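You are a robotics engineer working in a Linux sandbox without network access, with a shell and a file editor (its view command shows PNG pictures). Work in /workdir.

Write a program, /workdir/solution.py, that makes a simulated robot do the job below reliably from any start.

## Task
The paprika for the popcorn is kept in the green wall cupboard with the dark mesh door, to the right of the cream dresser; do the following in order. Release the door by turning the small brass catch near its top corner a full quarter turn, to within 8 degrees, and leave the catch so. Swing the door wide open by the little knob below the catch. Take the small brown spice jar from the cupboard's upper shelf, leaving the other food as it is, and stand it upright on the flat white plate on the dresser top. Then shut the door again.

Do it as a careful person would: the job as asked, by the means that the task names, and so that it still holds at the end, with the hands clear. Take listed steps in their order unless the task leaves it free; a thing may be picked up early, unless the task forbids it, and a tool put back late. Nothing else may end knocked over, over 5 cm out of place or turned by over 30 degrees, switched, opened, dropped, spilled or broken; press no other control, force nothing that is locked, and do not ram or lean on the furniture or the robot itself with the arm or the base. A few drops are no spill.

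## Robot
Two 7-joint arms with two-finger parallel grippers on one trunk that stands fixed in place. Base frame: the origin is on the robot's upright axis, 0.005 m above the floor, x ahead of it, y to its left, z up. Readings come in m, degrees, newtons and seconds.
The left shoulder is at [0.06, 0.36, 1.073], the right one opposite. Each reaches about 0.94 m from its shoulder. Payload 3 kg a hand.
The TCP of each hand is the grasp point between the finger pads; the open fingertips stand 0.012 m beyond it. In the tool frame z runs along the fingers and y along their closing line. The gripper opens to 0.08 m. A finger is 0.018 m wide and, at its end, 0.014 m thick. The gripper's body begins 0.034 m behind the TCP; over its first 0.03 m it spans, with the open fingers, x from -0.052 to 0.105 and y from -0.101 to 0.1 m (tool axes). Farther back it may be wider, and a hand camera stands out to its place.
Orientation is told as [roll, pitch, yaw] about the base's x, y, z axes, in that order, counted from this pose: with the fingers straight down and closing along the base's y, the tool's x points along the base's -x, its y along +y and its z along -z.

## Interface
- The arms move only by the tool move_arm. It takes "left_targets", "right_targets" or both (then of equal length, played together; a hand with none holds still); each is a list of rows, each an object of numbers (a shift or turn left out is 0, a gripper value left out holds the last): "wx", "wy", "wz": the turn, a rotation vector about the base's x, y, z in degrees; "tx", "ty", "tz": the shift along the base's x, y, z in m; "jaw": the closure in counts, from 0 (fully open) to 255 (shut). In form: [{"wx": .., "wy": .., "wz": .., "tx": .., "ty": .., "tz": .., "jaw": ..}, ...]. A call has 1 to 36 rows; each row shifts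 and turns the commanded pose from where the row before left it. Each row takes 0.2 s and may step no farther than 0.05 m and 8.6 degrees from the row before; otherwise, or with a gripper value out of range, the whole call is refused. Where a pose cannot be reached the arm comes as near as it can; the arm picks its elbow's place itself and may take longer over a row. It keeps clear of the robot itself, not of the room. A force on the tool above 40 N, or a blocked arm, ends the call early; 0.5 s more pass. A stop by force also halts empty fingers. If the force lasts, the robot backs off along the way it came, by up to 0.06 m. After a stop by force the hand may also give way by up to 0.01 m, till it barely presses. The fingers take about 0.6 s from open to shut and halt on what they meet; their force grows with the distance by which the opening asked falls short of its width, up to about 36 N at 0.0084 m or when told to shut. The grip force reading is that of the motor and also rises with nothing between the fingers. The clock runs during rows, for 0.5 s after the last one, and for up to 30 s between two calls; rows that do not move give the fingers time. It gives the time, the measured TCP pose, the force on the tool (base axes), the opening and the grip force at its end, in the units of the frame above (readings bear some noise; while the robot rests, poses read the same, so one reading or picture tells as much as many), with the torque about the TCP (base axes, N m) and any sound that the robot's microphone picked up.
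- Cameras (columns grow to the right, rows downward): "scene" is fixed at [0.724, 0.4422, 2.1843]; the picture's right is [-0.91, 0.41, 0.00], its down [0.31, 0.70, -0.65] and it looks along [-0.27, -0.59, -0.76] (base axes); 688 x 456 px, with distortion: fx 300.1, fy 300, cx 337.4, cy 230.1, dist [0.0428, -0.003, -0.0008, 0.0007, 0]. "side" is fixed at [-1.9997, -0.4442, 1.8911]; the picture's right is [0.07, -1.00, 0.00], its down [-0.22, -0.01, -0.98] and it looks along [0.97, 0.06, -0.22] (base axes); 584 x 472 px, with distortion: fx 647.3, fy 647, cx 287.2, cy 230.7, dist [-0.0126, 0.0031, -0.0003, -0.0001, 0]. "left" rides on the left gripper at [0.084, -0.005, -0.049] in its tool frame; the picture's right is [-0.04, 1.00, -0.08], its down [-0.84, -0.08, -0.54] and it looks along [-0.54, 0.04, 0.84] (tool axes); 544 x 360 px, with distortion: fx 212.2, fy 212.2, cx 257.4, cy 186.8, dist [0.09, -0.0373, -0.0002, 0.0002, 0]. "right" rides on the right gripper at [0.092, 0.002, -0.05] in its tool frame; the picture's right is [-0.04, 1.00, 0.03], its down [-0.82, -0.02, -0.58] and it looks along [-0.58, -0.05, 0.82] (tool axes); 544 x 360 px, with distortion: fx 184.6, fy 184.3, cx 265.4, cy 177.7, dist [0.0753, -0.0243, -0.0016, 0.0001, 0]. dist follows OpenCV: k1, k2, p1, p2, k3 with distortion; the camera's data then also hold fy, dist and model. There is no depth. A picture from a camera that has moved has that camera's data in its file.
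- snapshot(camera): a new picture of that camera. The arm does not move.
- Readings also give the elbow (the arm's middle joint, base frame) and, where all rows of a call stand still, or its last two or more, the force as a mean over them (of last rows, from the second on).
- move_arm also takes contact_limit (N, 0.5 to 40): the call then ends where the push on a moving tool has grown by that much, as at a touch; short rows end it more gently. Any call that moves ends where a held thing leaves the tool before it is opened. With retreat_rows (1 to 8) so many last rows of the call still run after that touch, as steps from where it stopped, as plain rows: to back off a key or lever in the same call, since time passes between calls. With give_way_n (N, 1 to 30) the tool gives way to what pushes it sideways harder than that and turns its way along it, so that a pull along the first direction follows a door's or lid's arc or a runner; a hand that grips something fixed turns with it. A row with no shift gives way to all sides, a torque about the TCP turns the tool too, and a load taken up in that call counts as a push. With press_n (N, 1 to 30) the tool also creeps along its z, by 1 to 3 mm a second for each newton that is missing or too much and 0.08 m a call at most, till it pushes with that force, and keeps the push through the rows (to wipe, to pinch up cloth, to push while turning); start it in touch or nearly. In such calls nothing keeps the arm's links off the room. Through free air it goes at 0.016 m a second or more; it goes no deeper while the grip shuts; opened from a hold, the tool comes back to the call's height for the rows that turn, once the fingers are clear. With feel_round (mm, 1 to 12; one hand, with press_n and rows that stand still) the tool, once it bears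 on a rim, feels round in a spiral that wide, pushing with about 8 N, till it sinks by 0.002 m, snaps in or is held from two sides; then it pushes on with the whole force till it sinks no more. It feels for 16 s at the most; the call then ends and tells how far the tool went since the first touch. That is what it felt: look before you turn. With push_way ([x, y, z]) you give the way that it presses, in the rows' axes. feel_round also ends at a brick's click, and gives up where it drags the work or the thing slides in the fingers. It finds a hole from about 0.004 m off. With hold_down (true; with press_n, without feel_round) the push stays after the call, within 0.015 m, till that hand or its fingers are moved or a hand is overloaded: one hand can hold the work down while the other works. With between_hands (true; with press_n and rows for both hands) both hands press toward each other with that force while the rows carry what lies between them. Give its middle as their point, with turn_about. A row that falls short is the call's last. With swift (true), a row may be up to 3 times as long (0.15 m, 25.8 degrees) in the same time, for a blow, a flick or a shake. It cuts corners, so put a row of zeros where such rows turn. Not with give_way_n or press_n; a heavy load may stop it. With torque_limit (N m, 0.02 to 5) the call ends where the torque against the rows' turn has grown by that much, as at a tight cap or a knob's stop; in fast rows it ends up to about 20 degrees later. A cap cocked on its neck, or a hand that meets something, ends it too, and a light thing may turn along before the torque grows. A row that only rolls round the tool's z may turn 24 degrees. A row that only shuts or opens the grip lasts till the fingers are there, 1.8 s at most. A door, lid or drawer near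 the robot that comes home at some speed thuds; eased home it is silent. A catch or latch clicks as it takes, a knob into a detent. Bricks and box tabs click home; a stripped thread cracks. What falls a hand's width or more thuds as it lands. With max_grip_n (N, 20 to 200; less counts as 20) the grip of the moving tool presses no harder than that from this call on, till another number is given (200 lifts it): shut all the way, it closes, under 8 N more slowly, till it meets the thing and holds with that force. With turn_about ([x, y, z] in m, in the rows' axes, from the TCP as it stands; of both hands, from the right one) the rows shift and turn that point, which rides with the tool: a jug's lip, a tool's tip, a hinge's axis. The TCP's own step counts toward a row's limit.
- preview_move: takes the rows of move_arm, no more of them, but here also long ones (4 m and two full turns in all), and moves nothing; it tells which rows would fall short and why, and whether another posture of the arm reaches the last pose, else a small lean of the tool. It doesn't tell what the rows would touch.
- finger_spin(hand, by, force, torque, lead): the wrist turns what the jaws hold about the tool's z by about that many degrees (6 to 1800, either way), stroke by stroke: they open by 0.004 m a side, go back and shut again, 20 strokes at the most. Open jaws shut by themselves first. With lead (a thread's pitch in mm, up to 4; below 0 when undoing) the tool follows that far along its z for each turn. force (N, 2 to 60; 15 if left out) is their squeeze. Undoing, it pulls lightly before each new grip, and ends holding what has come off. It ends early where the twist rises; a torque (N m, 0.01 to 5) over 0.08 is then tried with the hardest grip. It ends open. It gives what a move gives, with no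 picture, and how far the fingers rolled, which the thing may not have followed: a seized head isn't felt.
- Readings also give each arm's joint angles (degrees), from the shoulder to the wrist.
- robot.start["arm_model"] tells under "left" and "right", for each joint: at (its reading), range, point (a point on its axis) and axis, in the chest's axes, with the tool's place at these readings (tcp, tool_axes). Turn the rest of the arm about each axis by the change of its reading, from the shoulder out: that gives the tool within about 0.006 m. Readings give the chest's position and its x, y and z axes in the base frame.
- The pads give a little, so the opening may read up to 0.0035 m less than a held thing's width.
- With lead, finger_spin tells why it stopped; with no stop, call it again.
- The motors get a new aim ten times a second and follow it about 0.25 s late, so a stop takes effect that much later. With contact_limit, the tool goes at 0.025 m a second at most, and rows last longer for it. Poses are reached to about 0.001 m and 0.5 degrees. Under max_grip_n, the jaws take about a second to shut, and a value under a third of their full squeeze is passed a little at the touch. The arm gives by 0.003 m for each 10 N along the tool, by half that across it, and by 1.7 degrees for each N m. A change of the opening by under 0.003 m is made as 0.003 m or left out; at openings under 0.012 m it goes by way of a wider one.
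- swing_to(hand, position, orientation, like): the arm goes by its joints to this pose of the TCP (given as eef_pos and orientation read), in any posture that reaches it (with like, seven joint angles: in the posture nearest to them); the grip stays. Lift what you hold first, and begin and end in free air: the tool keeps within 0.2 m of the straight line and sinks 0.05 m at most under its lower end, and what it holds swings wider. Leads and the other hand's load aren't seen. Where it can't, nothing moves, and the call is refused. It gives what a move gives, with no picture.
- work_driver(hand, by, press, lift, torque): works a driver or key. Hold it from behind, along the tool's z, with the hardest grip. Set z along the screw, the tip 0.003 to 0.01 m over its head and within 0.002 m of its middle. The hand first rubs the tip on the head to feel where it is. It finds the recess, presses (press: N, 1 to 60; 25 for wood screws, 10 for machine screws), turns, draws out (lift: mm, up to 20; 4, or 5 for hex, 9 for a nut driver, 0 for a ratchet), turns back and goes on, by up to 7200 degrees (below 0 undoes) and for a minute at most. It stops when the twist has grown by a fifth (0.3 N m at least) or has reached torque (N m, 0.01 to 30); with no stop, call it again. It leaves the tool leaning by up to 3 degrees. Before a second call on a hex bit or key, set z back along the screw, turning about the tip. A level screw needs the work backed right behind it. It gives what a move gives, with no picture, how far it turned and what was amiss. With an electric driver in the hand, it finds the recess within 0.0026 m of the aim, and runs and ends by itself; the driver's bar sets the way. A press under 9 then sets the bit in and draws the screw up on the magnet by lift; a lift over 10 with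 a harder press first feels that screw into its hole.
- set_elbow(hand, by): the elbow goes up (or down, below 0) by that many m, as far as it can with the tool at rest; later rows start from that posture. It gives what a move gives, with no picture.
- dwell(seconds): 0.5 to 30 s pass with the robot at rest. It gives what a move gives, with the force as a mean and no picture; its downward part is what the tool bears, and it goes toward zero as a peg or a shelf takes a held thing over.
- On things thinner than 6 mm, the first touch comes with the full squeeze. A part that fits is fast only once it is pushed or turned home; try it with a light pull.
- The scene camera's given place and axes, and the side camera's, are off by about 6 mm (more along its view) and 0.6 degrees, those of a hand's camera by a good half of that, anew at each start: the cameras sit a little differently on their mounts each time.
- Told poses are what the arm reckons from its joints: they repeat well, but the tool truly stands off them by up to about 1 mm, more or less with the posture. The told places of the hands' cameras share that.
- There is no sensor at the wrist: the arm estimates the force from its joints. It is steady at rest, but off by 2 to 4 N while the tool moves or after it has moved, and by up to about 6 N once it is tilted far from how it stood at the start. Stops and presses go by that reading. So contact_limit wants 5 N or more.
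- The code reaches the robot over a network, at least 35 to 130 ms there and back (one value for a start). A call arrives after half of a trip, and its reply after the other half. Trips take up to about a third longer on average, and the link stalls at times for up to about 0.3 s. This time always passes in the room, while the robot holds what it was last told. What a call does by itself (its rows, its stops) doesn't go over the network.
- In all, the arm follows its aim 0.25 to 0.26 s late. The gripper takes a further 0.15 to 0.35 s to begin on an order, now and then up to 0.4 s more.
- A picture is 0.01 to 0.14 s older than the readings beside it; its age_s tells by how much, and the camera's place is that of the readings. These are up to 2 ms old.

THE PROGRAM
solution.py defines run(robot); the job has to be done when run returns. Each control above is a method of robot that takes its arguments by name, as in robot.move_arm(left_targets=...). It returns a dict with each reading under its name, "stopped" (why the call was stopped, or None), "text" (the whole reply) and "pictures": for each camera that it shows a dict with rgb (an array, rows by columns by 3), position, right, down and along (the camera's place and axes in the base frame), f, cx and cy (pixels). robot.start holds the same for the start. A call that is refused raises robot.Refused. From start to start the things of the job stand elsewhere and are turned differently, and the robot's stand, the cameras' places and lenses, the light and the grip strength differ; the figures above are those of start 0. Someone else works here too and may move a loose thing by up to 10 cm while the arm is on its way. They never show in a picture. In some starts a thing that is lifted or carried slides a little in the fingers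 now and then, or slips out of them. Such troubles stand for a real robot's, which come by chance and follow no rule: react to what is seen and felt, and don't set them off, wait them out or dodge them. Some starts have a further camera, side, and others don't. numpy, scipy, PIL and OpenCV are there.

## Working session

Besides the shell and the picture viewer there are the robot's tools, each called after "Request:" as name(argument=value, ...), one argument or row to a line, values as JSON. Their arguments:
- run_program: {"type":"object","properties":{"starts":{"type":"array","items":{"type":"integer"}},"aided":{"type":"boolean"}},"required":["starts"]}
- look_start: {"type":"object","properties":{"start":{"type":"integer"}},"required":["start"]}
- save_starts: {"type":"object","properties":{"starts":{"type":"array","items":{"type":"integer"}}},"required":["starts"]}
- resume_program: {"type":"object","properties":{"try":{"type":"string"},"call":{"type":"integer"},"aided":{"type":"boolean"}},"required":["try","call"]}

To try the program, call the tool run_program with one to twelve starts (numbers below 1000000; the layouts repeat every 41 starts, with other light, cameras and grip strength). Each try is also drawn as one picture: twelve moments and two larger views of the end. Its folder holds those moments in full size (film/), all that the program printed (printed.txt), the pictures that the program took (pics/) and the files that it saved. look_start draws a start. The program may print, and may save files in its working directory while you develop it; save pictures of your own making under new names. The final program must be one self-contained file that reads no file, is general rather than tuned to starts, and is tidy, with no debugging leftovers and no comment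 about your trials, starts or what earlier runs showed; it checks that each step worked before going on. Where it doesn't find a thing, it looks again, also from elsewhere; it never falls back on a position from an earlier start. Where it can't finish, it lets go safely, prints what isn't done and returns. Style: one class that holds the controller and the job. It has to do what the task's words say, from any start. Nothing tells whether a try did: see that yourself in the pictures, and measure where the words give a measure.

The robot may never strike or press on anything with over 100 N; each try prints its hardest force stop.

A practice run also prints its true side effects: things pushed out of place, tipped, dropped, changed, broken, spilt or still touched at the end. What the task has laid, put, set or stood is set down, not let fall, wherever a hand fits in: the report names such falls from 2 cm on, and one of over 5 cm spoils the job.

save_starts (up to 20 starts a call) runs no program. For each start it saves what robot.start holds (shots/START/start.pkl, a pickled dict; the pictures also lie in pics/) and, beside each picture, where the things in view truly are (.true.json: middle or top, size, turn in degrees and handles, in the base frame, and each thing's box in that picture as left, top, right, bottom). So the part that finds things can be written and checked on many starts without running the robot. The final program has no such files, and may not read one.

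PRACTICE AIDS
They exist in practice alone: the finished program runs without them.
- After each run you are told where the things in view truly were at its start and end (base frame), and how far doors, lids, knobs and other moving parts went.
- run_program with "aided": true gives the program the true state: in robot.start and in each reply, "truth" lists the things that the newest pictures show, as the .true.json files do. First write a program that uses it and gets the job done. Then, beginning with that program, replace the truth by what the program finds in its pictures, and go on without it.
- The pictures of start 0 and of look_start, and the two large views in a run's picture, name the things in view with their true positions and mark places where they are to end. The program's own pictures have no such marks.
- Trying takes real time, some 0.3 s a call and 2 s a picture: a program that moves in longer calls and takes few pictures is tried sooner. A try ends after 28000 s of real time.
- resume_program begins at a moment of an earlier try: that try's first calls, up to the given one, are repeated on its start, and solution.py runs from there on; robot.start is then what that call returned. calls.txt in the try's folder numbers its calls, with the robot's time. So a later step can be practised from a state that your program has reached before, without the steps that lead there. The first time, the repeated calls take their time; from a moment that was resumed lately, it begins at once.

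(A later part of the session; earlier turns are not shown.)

```bash
cd /workdir && wc -l src/*.py && cat src/a_head.py && cat src/f_jar.py
```

```text
  232 src/a_head.py
  132 src/b_pic.py
  215 src/c_ctrl.py
  152 src/d_route.py
  140 src/e_door.py
  304 src/f_jar.py
  269 src/g_see.py
   21 src/x_dev.py
   23 src/x_log.py
   17 src/x_t1.py
   30 src/x_t2.py
   10 src/x_t3.py
   22 src/x_t4.py
   31 src/x_t5.py
    2 src/x_t6.py
   21 src/x_t7.py
   15 src/x_t8.py
    7 src/x_t9.py
    4 src/z_run.py
 1647 total
"""Fetch the spice jar from the mesh-door wall cupboard and stand it on the plate.

The right arm does the job and its hand camera finds the things. The open door stands
just in front of the shoulder, so every move is checked on a model of the whole arm.

Cupboard frame: origin at the foot of the door's hinge, x along the shut door, y out
into the room, z up. Lengths are in m, joint angles in rad, other angles in degrees.
"""
import cv2
import numpy as np
from scipy import ndimage, optimize, special
from scipy.spatial.transform import Rotation

# The arm: (offset, length, twist sign) per joint, and how readings map to these angles.
SHOULDER = np.array([0.06, -0.36, 1.073])
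LINKS = [(0, 0, 0), (0, 0, -1), (0, .316, 1), (.0825, 0, 1), (-.0825, .384, -1), (0, 0, 1), (.088, 0, 1)]
JOINT_SIGN = np.array([1, 1, 1, -1, 1, -1, 1.0])
JOINT_ZERO = np.radians([0, 0, 0, 0, 0, 180, 180])
JOINT_REACH = np.array([.6, .6, .45, .45, .22, .24, .12])    # m of sweep for each rad
TOOL_LENGTH = 0.207
ELBOW_SLACK = 0.004                                          # set_elbow stops this far short
MOUNT_PLAY = np.array([.004, .004, .005, .006, .006, .006])  # how far the hand's camera may sit off
FINGERS_DOWN = np.diag([-1.0, 1.0, -1.0])
UP = np.array([0, 0, 1.0])
RED, YELLOW = np.array([1, -1, 0.0]), np.array([1, 0, -1.0])  # hues, as mixes of the colours' logarithms

# The arm's bulk as capsules: (frame, one end, other end, radius). Frame 7 is the tool's.
BULK = [
    (0, (0, 0, 0), (0, -.078, 0), .057), (0, (0, -.02, -.07), (0, 0, -.16), .07),
    (1, (0, 0, .01), (0, -.18, 0), .059), (1, (0, 0, .08), (0, -.15, .012), .057),
    (2, (0, 0, -.11), (0, 0, -.07), .058), (2, (.02, .003, -.055), (.0825, .01, 0), .056),
    (2, (.02, .016, -.075), (.0825, .062, 0), .056),
    (3, (0, 0, .01), (-.0625, .055, .003), .056), (3, (0, 0, .062), (-.0625, .078, .016), .056),
    (3, (-.0825, .07, 0), (-.0825, .11, 0), .056),
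    (4, (0, 0, -.245), (0, 0, -.215), .056), (4, (0, .025, -.2), (0, .045, -.18), .048),
    (4, (.012, .07, -.15), (.016, .098, -.03), .029), (4, (-.012, .07, -.15), (-.016, .098, -.03), .029),
    (4, (0, .055, 0), (0, .083, 0), .051),
    (5, (0, 0, -.025), (0, 0, .01), .049), (5, (.03, 0, .01), (.06, 0, .008), .048),
    (5, (.045, .022, 0), (.045, .022, 0), .045), (5, (.088, .044, 0), (.088, -.07, 0), .045),
    (7, (0, -.04, -.125), (0, -.072, -.123), .026),
    (7, (-.009, -.089, -.046), (-.009, .089, -.046), .013), (7, (.009, -.089, -.046), (.009, .089, -.046), .013),
    (7, (0, -.04, -.08), (0, .04, -.08), .028),
    (7, (0, -.092, -.06), (0, -.093, -.094), .012), (7, (0, .092, -.06), (0, .093, -.094), .012),
    (7, (0, -.062, -.076), (0, -.082, -.08), .024), (7, (0, .062, -.076), (0, .08, -.08), .024),
    (7, (-.041, -.011, -.055), (-.041, .011, -.055), .013), (7, (-.041, -.011, -.071), (-.041, .011, -.071), .013),
    (7, (.04, 0, -.09), (.065, 0, -.078), .01), (7, (.09, -.008, -.065), (.09, .008, -.065), .019),
]
# One shut finger as balls (x, y, z, radius) in the tool frame.
FINGER = np.array([[-.003, .008, .005, .009], [.003, .008, .005, .009], [0, .009, -.006, .01],
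                   [0, .012, -.018, .012], [0, .015, -.03, .014]])

# The robot's own stand, mast, head and left arm, as boxes in the base frame.
ROBOT_BOXES = np.array([
    [[-.26, -.52, .00], [.18, .52, .75]], [[-.22, -.04, .70], [-.14, .04, 1.6]],
    [[-.23, -.14, 1.47], [-.05, .07, 1.62]], [[-.02, .23, .70], [.20, .49, 1.52]],
    [[.20, .23, 1.29], [.63, .49, 1.60]]])

# Until the cupboard is found, the arm keeps out of this space ahead and to the right.
UNSEEN_BOXES = np.array([[[-1, -2, 0], [2, -.66, 3]], [[.72, -2, 0], [2, 2, 3]], [[.35, -2, 0], [2, 2, 1.12]]])

# The cupboard and its fittings, in the cupboard frame.
DOOR_WIDTH, DOOR_HEIGHT, DOOR_THICK = 0.392, 0.44, 0.018
DOOR_WIDE = 105
KNOB = np.array([0.372, 0.021, 0.12])
KNOB_BACK = 0.05
CATCH = np.array([0.407, 0.021, 0.30])
CATCH_DONE = 83
SHELF_TOP = 0.228
DOOR_BOX = np.array([[[0, -DOOR_THICK, 0], [DOOR_WIDTH, 0, DOOR_HEIGHT]]])
KNOB_BOX = np.array([[[.36, 0, .108], [.384, .027, .132]]])
CATCH_BOX = np.array([[[.395, -.02, .29], [.42, .032, .346]]])
CASE_BOXES = np.array([
    [[-.002, -.052, 0], [.025, -.02, .44]], [[-.002, -.32, 0], [.011, -.02, .44]],
    [[.39, -.052, 0], [.42, -.02, .44]], [[.404, -.32, 0], [.42, -.02, .44]],
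    [[0, -.32, .423], [.42, -.02, .442]], [[0, -.32, -.002], [.42, -.02, SHELF_TOP]],
    [[-2, -.6, -1.3], [1, -.29, 2]]])
# Edges as (start, end, way into the green): the shut door's outline, its mesh's, and the post beside it.
DOOR_EDGES = np.array([
    [[-.0007, -.001, .02], [-.0007, -.001, .42], [1, 0, 0]], [[.02, -.001, .001], [.37, -.001, .001], [0, 0, 1]],
    [[.02, -.001, .4395], [.37, -.001, .4395], [0, 0, -1]], [[.392, -.001, .02], [.392, -.001, .42], [-1, 0, 0]]])
MESH_EDGES = np.array([
    [[.037, 0, .05], [.037, 0, .39], [-1, 0, 0]], [[.355, 0, .05], [.355, 0, .39], [1, 0, 0]],
    [[.05, 0, .037], [.342, 0, .037], [0, 0, -1]], [[.05, 0, .403], [.342, 0, .403], [0, 0, 1]]])
POST_EDGE = np.array([[.4193, -.021, .02], [.4193, -.021, .42], [-1, 0, 0]])
# The sides and the end of the catch's bar, on its front face, from the middle of the catch.
CATCH_EDGES = np.array([
    [[-.022, -.01, .0078], [-.043, -.01, .0078], [0, 0, -1]], [[-.022, -.01, -.0078], [-.043, -.01, -.0078], [0, 0, 1]],
    [[-.0462, -.01, -.006], [-.0462, -.01, .006], [1, 0, 0]]])
CATCH_THICK = 0.008
SHELF_CELL = 0.005
SHELF_GRID = np.mgrid[0:83, 0:59].transpose(1, 2, 0) * [SHELF_CELL, -SHELF_CELL]
FOOD_RADIUS = 0.023
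JAR_RADII, JAR_HEIGHT = np.array([0.018, 0.024]), 3.7       # the height is in radii
PLATE_RANGE = [0.28, 0.66, -0.323, 0.108], [0.68, 1.05, -0.317, 0.119]    # the rim's middle and radius
PLATE_DEPTH = 0.016
JAR_MATCH = 0.5
# Kinds of grasp, the best first: how far the hand may be askew (a sine), aside of the jar's axis,
# short of it and up the jar (a share of its height), and how much room round the arm is enough.
GRASPS = [(0.02, 2e-4, 0.005, 0.66, 0.012), (0.1, 0.005, 0.005, 0.66, 0.009), (0.3, 0.005, 0.005, 0.66, 0.007),
          (0.3, 0.008, 0.007, 0.85, 0.006), (0.15, 0.008, 0.016, 0.85, 0.005), (0.5, 0.008, 0.007, 0.85, 0.003),
          (0.35, 0.012, 0.016, 0.85, 0)]
FIRM_GRIP = 0.009                                            # farther short than this, only the fingertips hold
SHELF_RANGE = [0.02, -0.28], [0.4, -0.025]

# Places for the hand's camera, as (eye, target): the first ones in the base frame, the rest in the cupboard's.
DRAWN_IN = np.array([0.25, -0.53, 1.3])
WALL_VIEWS = np.array([[[.46, -.34, 1.44], [.46, -.8, 1.36]], [[.36, -.26, 1.5], [.38, -.8, 1.36]],
                       [[.56, -.26, 1.4], [.56, -.8, 1.34]], [[.46, -.42, 1.44], [.46, -.8, 1.38]]])
DOOR_VIEW = np.array([[.12, .28, .38], [.24, 0, .18]])
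SWING_VIEWS = np.array([[[.2, .55, .25], [.25, .1, .15]], [[-.2, .45, .55], [.05, .3, .2]], [[.05, .65, .3], [.1, .2, .15]]])
SHELF_VIEWS = np.array([[[.3, .15, .39], [.22, -.15, .22]], [[.16, .14, .39], [.16, -.15, .22]],
                        [[.24, .08, .39], [.18, -.17, .22]], [[.13, .09, .37], [.2, -.17, .22]],
                        [[.27, .2, .37], [.2, -.15, .22]]])
CATCH_VIEW = np.array([[.36, .19, .33], [.39, 0, .25]])

# Space that the arm keeps out of, in the cupboard frame: wall shelves, the dresser and
# what stands on it, the worktop, the window shutter and the sideboard.
ROOM_BOXES = np.array([
    [[.575, .06, .07], [.9, 2, .30]], [[.565, .06, .43], [.9, 2, .75]], [[.77, -.4, -1.3], [.9, 2, 2]],
    [[.28, .13, -1.3], [.9, 1.05, -.338]], [[.15, 1.04, -1.3], [.9, 2, -.29]],
    [[.38, .19, -.4], [.64, .45, -.125]], [[.32, .45, -.4], [.52, .655, -.26]],
    [[.545, .45, -.4], [.76, .88, -.06]], [[-.55, -.3, .04], [-.04, .03, .9]],
    [[-1.5, -.3, -1.3], [-.02, .2, -.2]], [[-1.5, -.3, -.3], [-.55, .15, .06]]])


def unit(v):
    v = np.asarray(v, float)
    return v / np.linalg.norm(v, axis=-1, keepdims=True)


def turn(axis, degrees):
    """Rotation matrix about 'x', 'y' or 'z'; a stack of them for an array of angles."""
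    vector = np.asarray(degrees, float)[..., None] * np.eye(3)["xyz".index(axis)]
    return Rotation.from_rotvec(vector, degrees=True).as_matrix()


def axes_of(z, x):
    """Orthonormal axes with this z, and x as near to the given one as can be."""
    y, z = np.broadcast_arrays(unit(np.cross(z, x)), unit(z))
    return np.stack([np.cross(y, z), y, z], -1)


def turn_between(start, end):
    return Rotation.from_matrix(end @ np.swapaxes(start, -1, -2)).as_rotvec()


def box_distance(points, boxes):
    """Signed distance from each point to the nearest of some axis-aligned boxes."""
    x, y, z = (np.ascontiguousarray(points[..., k]) for k in range(3))
    nearest = np.full(x.shape, np.inf)
    for middle, half in zip(boxes.mean(1), (boxes[:, 1] - boxes[:, 0]) / 2):
        a, b, c = (np.abs(v - m) - h for v, m, h in zip((x, y, z), middle, half))
        outside = np.sqrt(np.maximum(a, 0) ** 2 + np.maximum(b, 0) ** 2 + np.maximum(c, 0) ** 2)
        nearest = np.minimum(nearest, outside + np.minimum(np.maximum(np.maximum(a, b), c), 0))
    return nearest


def arm_frames(q):
    """Origins (n, 8, 3) and axes (n, 8, 3, 3) of the seven joints and the tool."""
    q = np.atleast_2d(q) * JOINT_SIGN + JOINT_ZERO
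    origins, axes = np.empty((len(q), 8, 3)), np.empty((len(q), 8, 3, 3))
    point, (x, y, z) = SHOULDER, np.eye(3)
    for k, (offset, length, twist) in enumerate(LINKS):
        if twist:
            y, z = twist * z, -twist * y
        point = point + offset * x + length * z
        cos, sin = np.cos(q[:, k:k + 1]), np.sin(q[:, k:k + 1])
        x, y = cos * x + sin * y, cos * y - sin * x
        origins[:, k], axes[:, k, :, 0], axes[:, k, :, 1], axes[:, k, :, 2] = point, x, y, z
    origins[:, 7], axes[:, 7] = point + TOOL_LENGTH * z, axes[:, 6]
    return origins, axes


def tool_poses(q):
    origins, axes = arm_frames(q)
    return origins[:, 7], axes[:, 7]


def jacobian(origins, axes):
    joints = axes[:, :7, :, 2] * JOINT_SIGN[:, None]
    return np.concatenate([np.cross(joints, origins[:, 7:] - origins[:, :7]), joints], 2).transpose(0, 2, 1)


def self_motion(q):
    """For each posture: the joint motion that leaves the tool at rest, how fast it lifts
    the elbow, and how far the arm is from a singularity."""
    origins, axes = arm_frames(q)
    _, gains, directions = np.linalg.svd(jacobian(origins, axes))
    lift = np.cross(axes[:, :3, :, 2], origins[:, 3:4] - origins[:, :3])[..., 2]
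    return directions[:, -1], (lift * directions[:, -1, :3]).sum(1), gains[:, -1]


def sweep(change):
    """About how far the arm's parts move for a change of the joints."""
    return np.linalg.norm(change * JOINT_REACH, axis=-1)


def chain_of_balls(start, end, radius):
    """Rows of (x, y, z, radius) that fill a capsule."""
    count = int(np.ceil(np.linalg.norm(np.subtract(end, start)) / np.sqrt(0.02 * radius))) + 1
    return np.c_[np.linspace(start, end, count), np.full(count, radius)]


def cylinder_distance(points, jar):
    """Signed distance from points to a jar (x, y, radius, height) that stands on the shelf."""
    aside = np.linalg.norm(points[..., :2] - jar[:2], axis=-1) - jar[2]
    above = points[..., 2] - SHELF_TOP - jar[3]
    return np.hypot(np.maximum(aside, 0), np.maximum(above, 0)) + np.minimum(np.maximum(aside, above), 0)


def least(terms, count, bound):
    """Minimise the first column of terms(rows of unknowns) from zero on, keeping the others positive."""
    def slopes(x):
        key = x.tobytes()
        if key not in known:
            values = terms(np.vstack([x, x + 1e-5 * np.eye(count)]))
            known[key] = values[0], (values[1:] - values[0]).T / 1e-5
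        return known[key]

    known = {}
    rule = {"type": "ineq", "fun": lambda x: slopes(x)[0][1:], "jac": lambda x: slopes(x)[1][1:]}
    optimize.minimize(lambda x: 10 * slopes(x)[0][0], np.zeros(count), jac=lambda x: 10 * slopes(x)[1][0],
                      method="SLSQP", bounds=[(-bound, bound)] * count, constraints=rule,
                      options={"maxiter": 60, "ftol": 2e-5})
    best = min(known, key=lambda key: known[key][0][0] - 5 * min(0, known[key][0][1:].min()))
    return np.frombuffer(best), known[best][0][0] if known[best][0][1:].min() > -1e-3 else np.inf


def crowding(distances, enough):
    """A smooth cost for the least of each row of distances: flat where that is enough, steep where it is tight."""
    tight = special.logsumexp(-distances / 0.002, axis=1)
    return 0.002 * (np.logaddexp(tight, -enough / 0.002) + 4 * np.logaddexp(tight, -3))

    # ---------------------------------------------------------------- taking the jar

    def plan_grasp(self, askew, offset, shy, high, like):
        """The postures with most room that hold the jar with this leeway, near a given posture if there is one."""
        radius, height = self.jar[2:]

        def terms(q):
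            position, rotation = tool_poses(q)
            position, rotation = self.to_cupboard(position), self.axes.T @ rotation
            ahead = unit(np.cross(UP, rotation[:, :, 1]))[:, :2]
            to_jar = self.jar[:2] - position[:, :2]
            short, aside = (to_jar * ahead).sum(1), (to_jar * rotation[:, :2, 1]).sum(1)
            steep, roll = -rotation[:, 2, 2], rotation[:, 2, 1]
            level = position[:, 2] - 0.003 * steep - SHELF_TOP
            cost = crowding(self.distances(q), 0.024) + self.strain(q) + 0.0015 * short / shy
            cost += 0.02 * (steep - 0.4) ** 2 + 0.01 * roll ** 2 + 4 * (level - 0.55 * height) ** 2
            return np.c_[cost, short, shy - short, offset - aside, offset + aside, 0.05 * (askew - roll),
                         0.05 * (askew + roll), level - 0.4 * height, high * height - level]

        yaw, pitch = self.rng.uniform([-70, -10], [50, 45], (600, 2)).T
        rotations = self.axes @ turn("z", yaw) @ turn("x", pitch) @ axes_of([0, -1, 0], [0, 0, 1])
        middle = self.to_base(np.r_[self.jar[:2], SHELF_TOP + 0.7 * height])
        q = self.postures(middle - 0.01 * rotations[:, :, 2], rotations, 4)[0] if like is None else like[None]
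        q = q[np.argsort(-self.clearance(q))]
        grasps = []
        while len(q) and len(grasps) < 10:
            change, cost = least(lambda changes: terms(q[0] + changes), 7, 1.0)
            grasps.append((cost, q[0] + change))
            q = q[np.abs(q - q[0]).max(1) > 0.6]
        grasps.sort(key=lambda grasp: grasp[0] + 0.001 * sweep(grasp[1] - self.joints()))
        return [q for cost, q in grasps if np.isfinite(cost)]

    def way_out(self, q):
        """Postures that draw the hand out of the cupboard, each step into the most room, by rows alone."""
        def from_jar(q):
            points, radii = self.bulk(q)
            return cylinder_distance(self.to_cupboard(points), self.jar) - radii

        def terms(changes):
            q = way[-1] + changes @ free
            position, rotation = tool_poses(q)
            step = (position - before[0]) @ self.axes
            tilt = ((rotation[:, 2] - upright) ** 2).sum(1)
            cost = crowding(self.distances(q), 0.05) + self.strain(q) + 0.03 * tilt
            cost += 0.25 * (changes ** 2).sum(1) + 4 * (step ** 2).sum(1)
            rules = [] if self.jar is None else [from_jar(q) - beside]
            return np.column_stack([cost - 0.15 * step[:, 1], step[:, 1] - 0.006, *rules])

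        way, upright = [q], tool_poses(q)[1][0, 2]
        beside = None if self.jar is None else np.minimum(from_jar(q), 0.015) - 0.001
        while len(way) < 60:
            before = tool_poses(way[-1])
            if self.to_cupboard(before[0])[0, 1] > 0.05:
                break
            free = np.linalg.svd(jacobian(*arm_frames(way[-1]))[0])[2][:6]
            change, _ = least(terms, 6, 0.08)
            way.append(self.solve(way[-1], *tool_poses(way[-1] + change @ free), 5)[0][0])
        return np.array(way)

    def plan_way_in(self, like=None):
        """Postures from before the cupboard to the grasp. The hand is set askew only where it must be."""
        best, most = None, 0.0
        for *leeway, enough in GRASPS:
            for q in self.plan_grasp(*leeway, like)[:3]:
                if self.clearance(q)[0] > most + 0.001:
                    way = self.way_out(q)[::-1]
                    if self.clearance(way).min() > most + 0.001:
                        best, most = way, self.clearance(way).min()
                if most > enough:
                    return best
        raise RuntimeError("the arm can't reach the jar without touching the cupboard")

    def thread(self, way):
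        """Creep along a narrow way of postures, step by step where it is tight. Tells whether it got through.

        The elbow is set right where it strays, and no step is made that would bring the real posture too near.
        """
        room, first = self.clearance(way), 0
        while first < len(way) - 1:
            end = first + (4 if room[first:first + 4].min() > 0.015 else 2)
            if not self.keep_elbow(way[first]):
                return False
            poses = list(zip(*tool_poses(way[first + 1:end])))
            expected = self.trace(self.joints()[None], poses, [{}] * len(poses), -1)[0][-1, 0]
            if expected < min(0.002, room[first:end].min() - 0.002) or not self.play(poses, 0.02, contact_limit=12):
                return False
            first = end - 1
        return self.keep_elbow(way[-1])

    def keep_elbow(self, q):
        """Set the elbow as in this posture, unless it is so near its highest place that its height tells nothing."""
        return abs(self_motion(self.joints())[1][0]) < 0.025 or self.set_elbow_like(q)

    def hold(self, foot, axis):
        """Note how the jar sits in the hand, by its foot and axis in the tool frame."""
        radius, height = self.jar_size
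        ring = turn("z", np.arange(0, 360, 45))[:, :, 0] * (radius - 0.006)
        rims = np.vstack([ring + [0, 0, 0.007], ring + [0, 0, height - 0.007]])
        core = np.linspace([0, 0, radius, radius], [0, 0, height - radius, radius], 3)
        self.load = np.vstack([np.c_[rims, np.full(len(rims), 0.007)], core])
        self.load[:, :3] = foot + self.load[:, :3] @ axes_of(axis, [0, 1, 0]).T
        self.held = foot, axis

    def let_go(self):
        self.set_gap(0.08)
        self.held, self.load = None, np.zeros((0, 4))

    def holding(self):
        return self.gap() > 1.4 * self.jar_size[0]

    def back_out(self):
        for _ in range(10):
            if self.held is not None and not self.holding():
                self.let_go()
            if self.thread(self.way_out(self.joints())):
                return
        raise RuntimeError("the hand is held up in the cupboard")

    def join(self, way):
        """Get onto a way: straight across where there is room, else at its outer end. Gives the rest of it."""
        ahead = min(sweep(way - self.joints()).argmin() + 1, len(way) - 1)
        link = np.linspace(self.joints(), way[ahead], int(sweep(way[ahead] - self.joints()) / 0.04) + 2)
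        if len(link) < 6 and self.clearance(link[1:]).min() > 0.8 * self.clearance(way).min():
            return np.vstack([link[:-1], way[ahead:]])
        self.back_out()
        self.travel(way[:1])
        return way

    def reach_jar(self):
        """Bring the open fingers round the jar, looking three times on the way. Tells whether they got there."""
        self.grasp = None
        for distance in (1.0, 0.08, 0.04, 0.0):
            way = self.join(self.plan_way_in(self.grasp))
            self.grasp, (positions, _) = way[-1], tool_poses(way)
            count = np.sum(np.linalg.norm(positions - positions[-1], axis=1) >= distance)
            if not self.thread(way[:max(count, 1)]) or distance and not self.see_jar():
                return False
        return True

    def take_jar(self):
        """One go at the jar. Tells whether the hand is out of the cupboard with it."""
        self.let_go()
        self.survey_shelf()
        if self.reach_jar():
            position, rotation = self.pose()
            foot = (self.jar_foot() - position) @ rotation
            firm = foot @ unit(np.cross(rotation[2], [0, 1, 0])) < FIRM_GRIP
            self.set_gap(0, 200 if firm else 20)
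            self.jar_size = self.jar[2:]
            if self.holding() and firm:
                self.hold(foot, rotation[2])
                self.jar = None
                self.lift_jar()
            else:
                self.draw_nearer()
                self.let_go()
        self.back_out()
        return self.held is not None

    def draw_nearer(self):
        """Slide the jar, if the fingertips pinch it, a little towards the front of the shelf."""
        if not self.holding():
            return
        jar, self.jar = self.jar, None
        ways = turn("z", np.linspace(-50, 50, 11))[..., 1]
        poses = [(self.aim[0] + 0.005 * k * ways @ self.axes.T, self.aim[1]) for k in range(1, 7)]
        room = self.trace(np.tile(self.joints(), (len(ways), 1)), poses, [{}] * len(poses), -1)[0]
        best = (room.mean(0) + 0.001 * ways[:, 1]).argmax()
        start = self.aim[0]
        self.shift(0.005 * np.sum(room[:, best] > 0.001) * self.axes @ ways[best], 0.003, contact_limit=10)
        self.jar = jar + np.r_[(self.aim[0] - start) @ self.axes[:, :2], 0, 0]

    def lift_jar(self):
        """Raise the jar clear of the shelf, by less where the arm has little room."""
        poses = [(self.aim[0] + up * UP, self.aim[1]) for up in (0, 0.002, 0.005, 0.01, 0.015)]
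        room = self.trace(self.joints()[None], poses, [{"working": True}] * len(poses), -1)[0][:, 0]
        self.play([poses[max(1, np.sum(room > min(0.7 * room[0], 0.012)) - 1)]], contact_limit=12)

    def put_back(self):
        """Stand the jar on the shelf again, by the way that it came."""
        position, rotation = tool_poses(self.grasp)
        way = self.way_out(self.solve(self.grasp, position + 0.012 * UP, rotation, 5)[0][0])[::-1]
        self.travel(way[:1])
        if self.thread(way):
            self.lower_jar(self.hinge[2] + SHELF_TOP)
            self.let_go()
        self.back_out()

    # ---------------------------------------------------------------- standing it on the plate

    def over(self, spot, heading, height):
        """The tool's pose that holds the jar upright with its foot so high over a spot."""
        rotation = self.axes @ turn("z", heading) @ axes_of(self.held[1], UP).T
        return spot + height * UP - rotation @ self.held[0], rotation

    def carry_to(self, spot):
        """Carry the jar, about upright and by a short way, to over a spot. Gives the hand's heading there."""
        headings = self.rng.uniform(-50, 90, 600)
        q, which = self.postures(*self.over(spot, headings, 0.09), 6)
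        poses = [self.over(spot, headings[which], height) for height in (0.09, 0.05, 0.02)]
        room = self.trace(q, poses, [{"working": True}] * len(poses))[0][-1]
        best = np.argsort(sweep(q - self.joints()) - 40 * np.minimum(room, 0.025) - 5 * np.minimum(room, 0.04))[:40]
        best = best[room[best] > 0.008]
        return headings[which[best[self.travel(q[best])]]]

    def see_held_jar(self):
        """Note how far the jar has slid in the fingers, and how it leans if it has swung far."""
        foot, axis, match = self.fit_held_jar(self.look())
        if match > 0.4 and axis @ self.held[1] < np.cos(np.radians(12)):
            self.hold(foot, axis)
        elif match > 0.4:
            self.hold(self.held[0] + (foot - self.held[0]) @ axis * axis, self.held[1])

    def lower_jar(self, level):
        """Lower the jar slowly until it is borne, about at this level. Tells whether it is."""
        for limit in (5, 6, 8):
            position, rotation = self.pose()
            touched = not self.shift((level - 0.015 - (position + rotation @ self.held[0])[2]) * UP, 0.001,
                                     contact_limit=limit)
            position, rotation = self.pose()
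            if touched and (position + rotation @ self.held[0])[2] < level + 0.01:
                break
        return touched

    def stand_jar(self):
        """Stand the jar on the plate, following the plate if that is moved. Tells whether it stands there."""
        def still_there():
            seen = self.find_plate()
            return self.holding() and seen is not None and np.linalg.norm(seen - plate) < 0.025

        for _ in range(5):
            plate = self.find_plate()
            if not self.holding():
                return False
            if plate is None:
                self.carry_to(self.to_base(np.mean(PLATE_RANGE, 0)[:3] + 0.1 * UP))
                continue
            heading = self.carry_to(plate)
            if not still_there():
                continue
            self.see_held_jar()
            self.play([self.over(plate, heading, 0.05)], 0.015)
            self.play([self.over(plate, heading, 0.03)], 0.01, contact_limit=8)
            if still_there() and self.lower_jar(plate[2]) and still_there():
                self.let_go()
                self.shift(-0.07 * self.aim[1][:, 2] + 0.03 * UP, 0.01)
                return self.jar_stands_on(plate)
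            self.play([self.over(plate, heading, 0.09)], 0.015)
        raise RuntimeError("the plate wasn't found at rest")

    def jar_stands_on(self, plate):
        """Whether the jar is seen upright on the plate, from here or from farther off."""
        x, y, level = self.to_cupboard(plate)
        for _ in range(3):
            if self.spot_jar([self.look()], [x - 0.05, y - 0.05], [x + 0.05, y + 0.05], level) is not None:
                return True
            self.go_to(self.aim[0] - 0.04 * self.aim[1][:, 2], self.aim[1])
        raise RuntimeError("the jar was set down but isn't seen upright on the plate")

    def move_jar(self):
        for _ in range(6):
            if self.take_jar() and self.stand_jar():
                return
        raise RuntimeError("the jar couldn't be taken")

    # ---------------------------------------------------------------- the job

    def shut_door(self):
        if self.food is not None:
            self.back_out()
        if self.held is not None and self.holding():
            self.put_back()
        if self.held is not None and self.holding():
            raise RuntimeError("the hand still holds the jar")
        self.let_go()
        self.food = self.jar = None
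        self.swing_door(0, 0.8)

    def withdraw(self):
        """See that the catch stands as it was left, and take the hand well clear."""
        for view in self.look_from(*self.to_base(CATCH_VIEW)):
            angle, match = self.catch_angle(view)
            if match > 0.6 and angle < CATCH_DONE:
                self.release_door(angle)
        self.go_to(self.aim[0] + self.axes @ [-0.08, 0.1, 0], self.aim[1])

    def attempt(self, name, step):
        try:
            step()
        except (RuntimeError, self.robot.Refused) as trouble:
            print(f"Not done: {name} ({trouble}).")
            return False
        return True

    def run(self):
        opening = [("find the cupboard", self.find_cupboard), ("turn the catch", self.release_door),
                   ("open the door", lambda: self.swing_door(DOOR_WIDE, 5))]
        if all(self.attempt(*step) for step in opening):
            self.attempt("stand the jar on the plate", self.move_jar)
        else:
            print("Not done: the steps after that one.")
        if self.hinge is not None and self.attempt("shut the door", self.shut_door):
            self.attempt("end with the catch turned and the hand clear", self.withdraw)
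```

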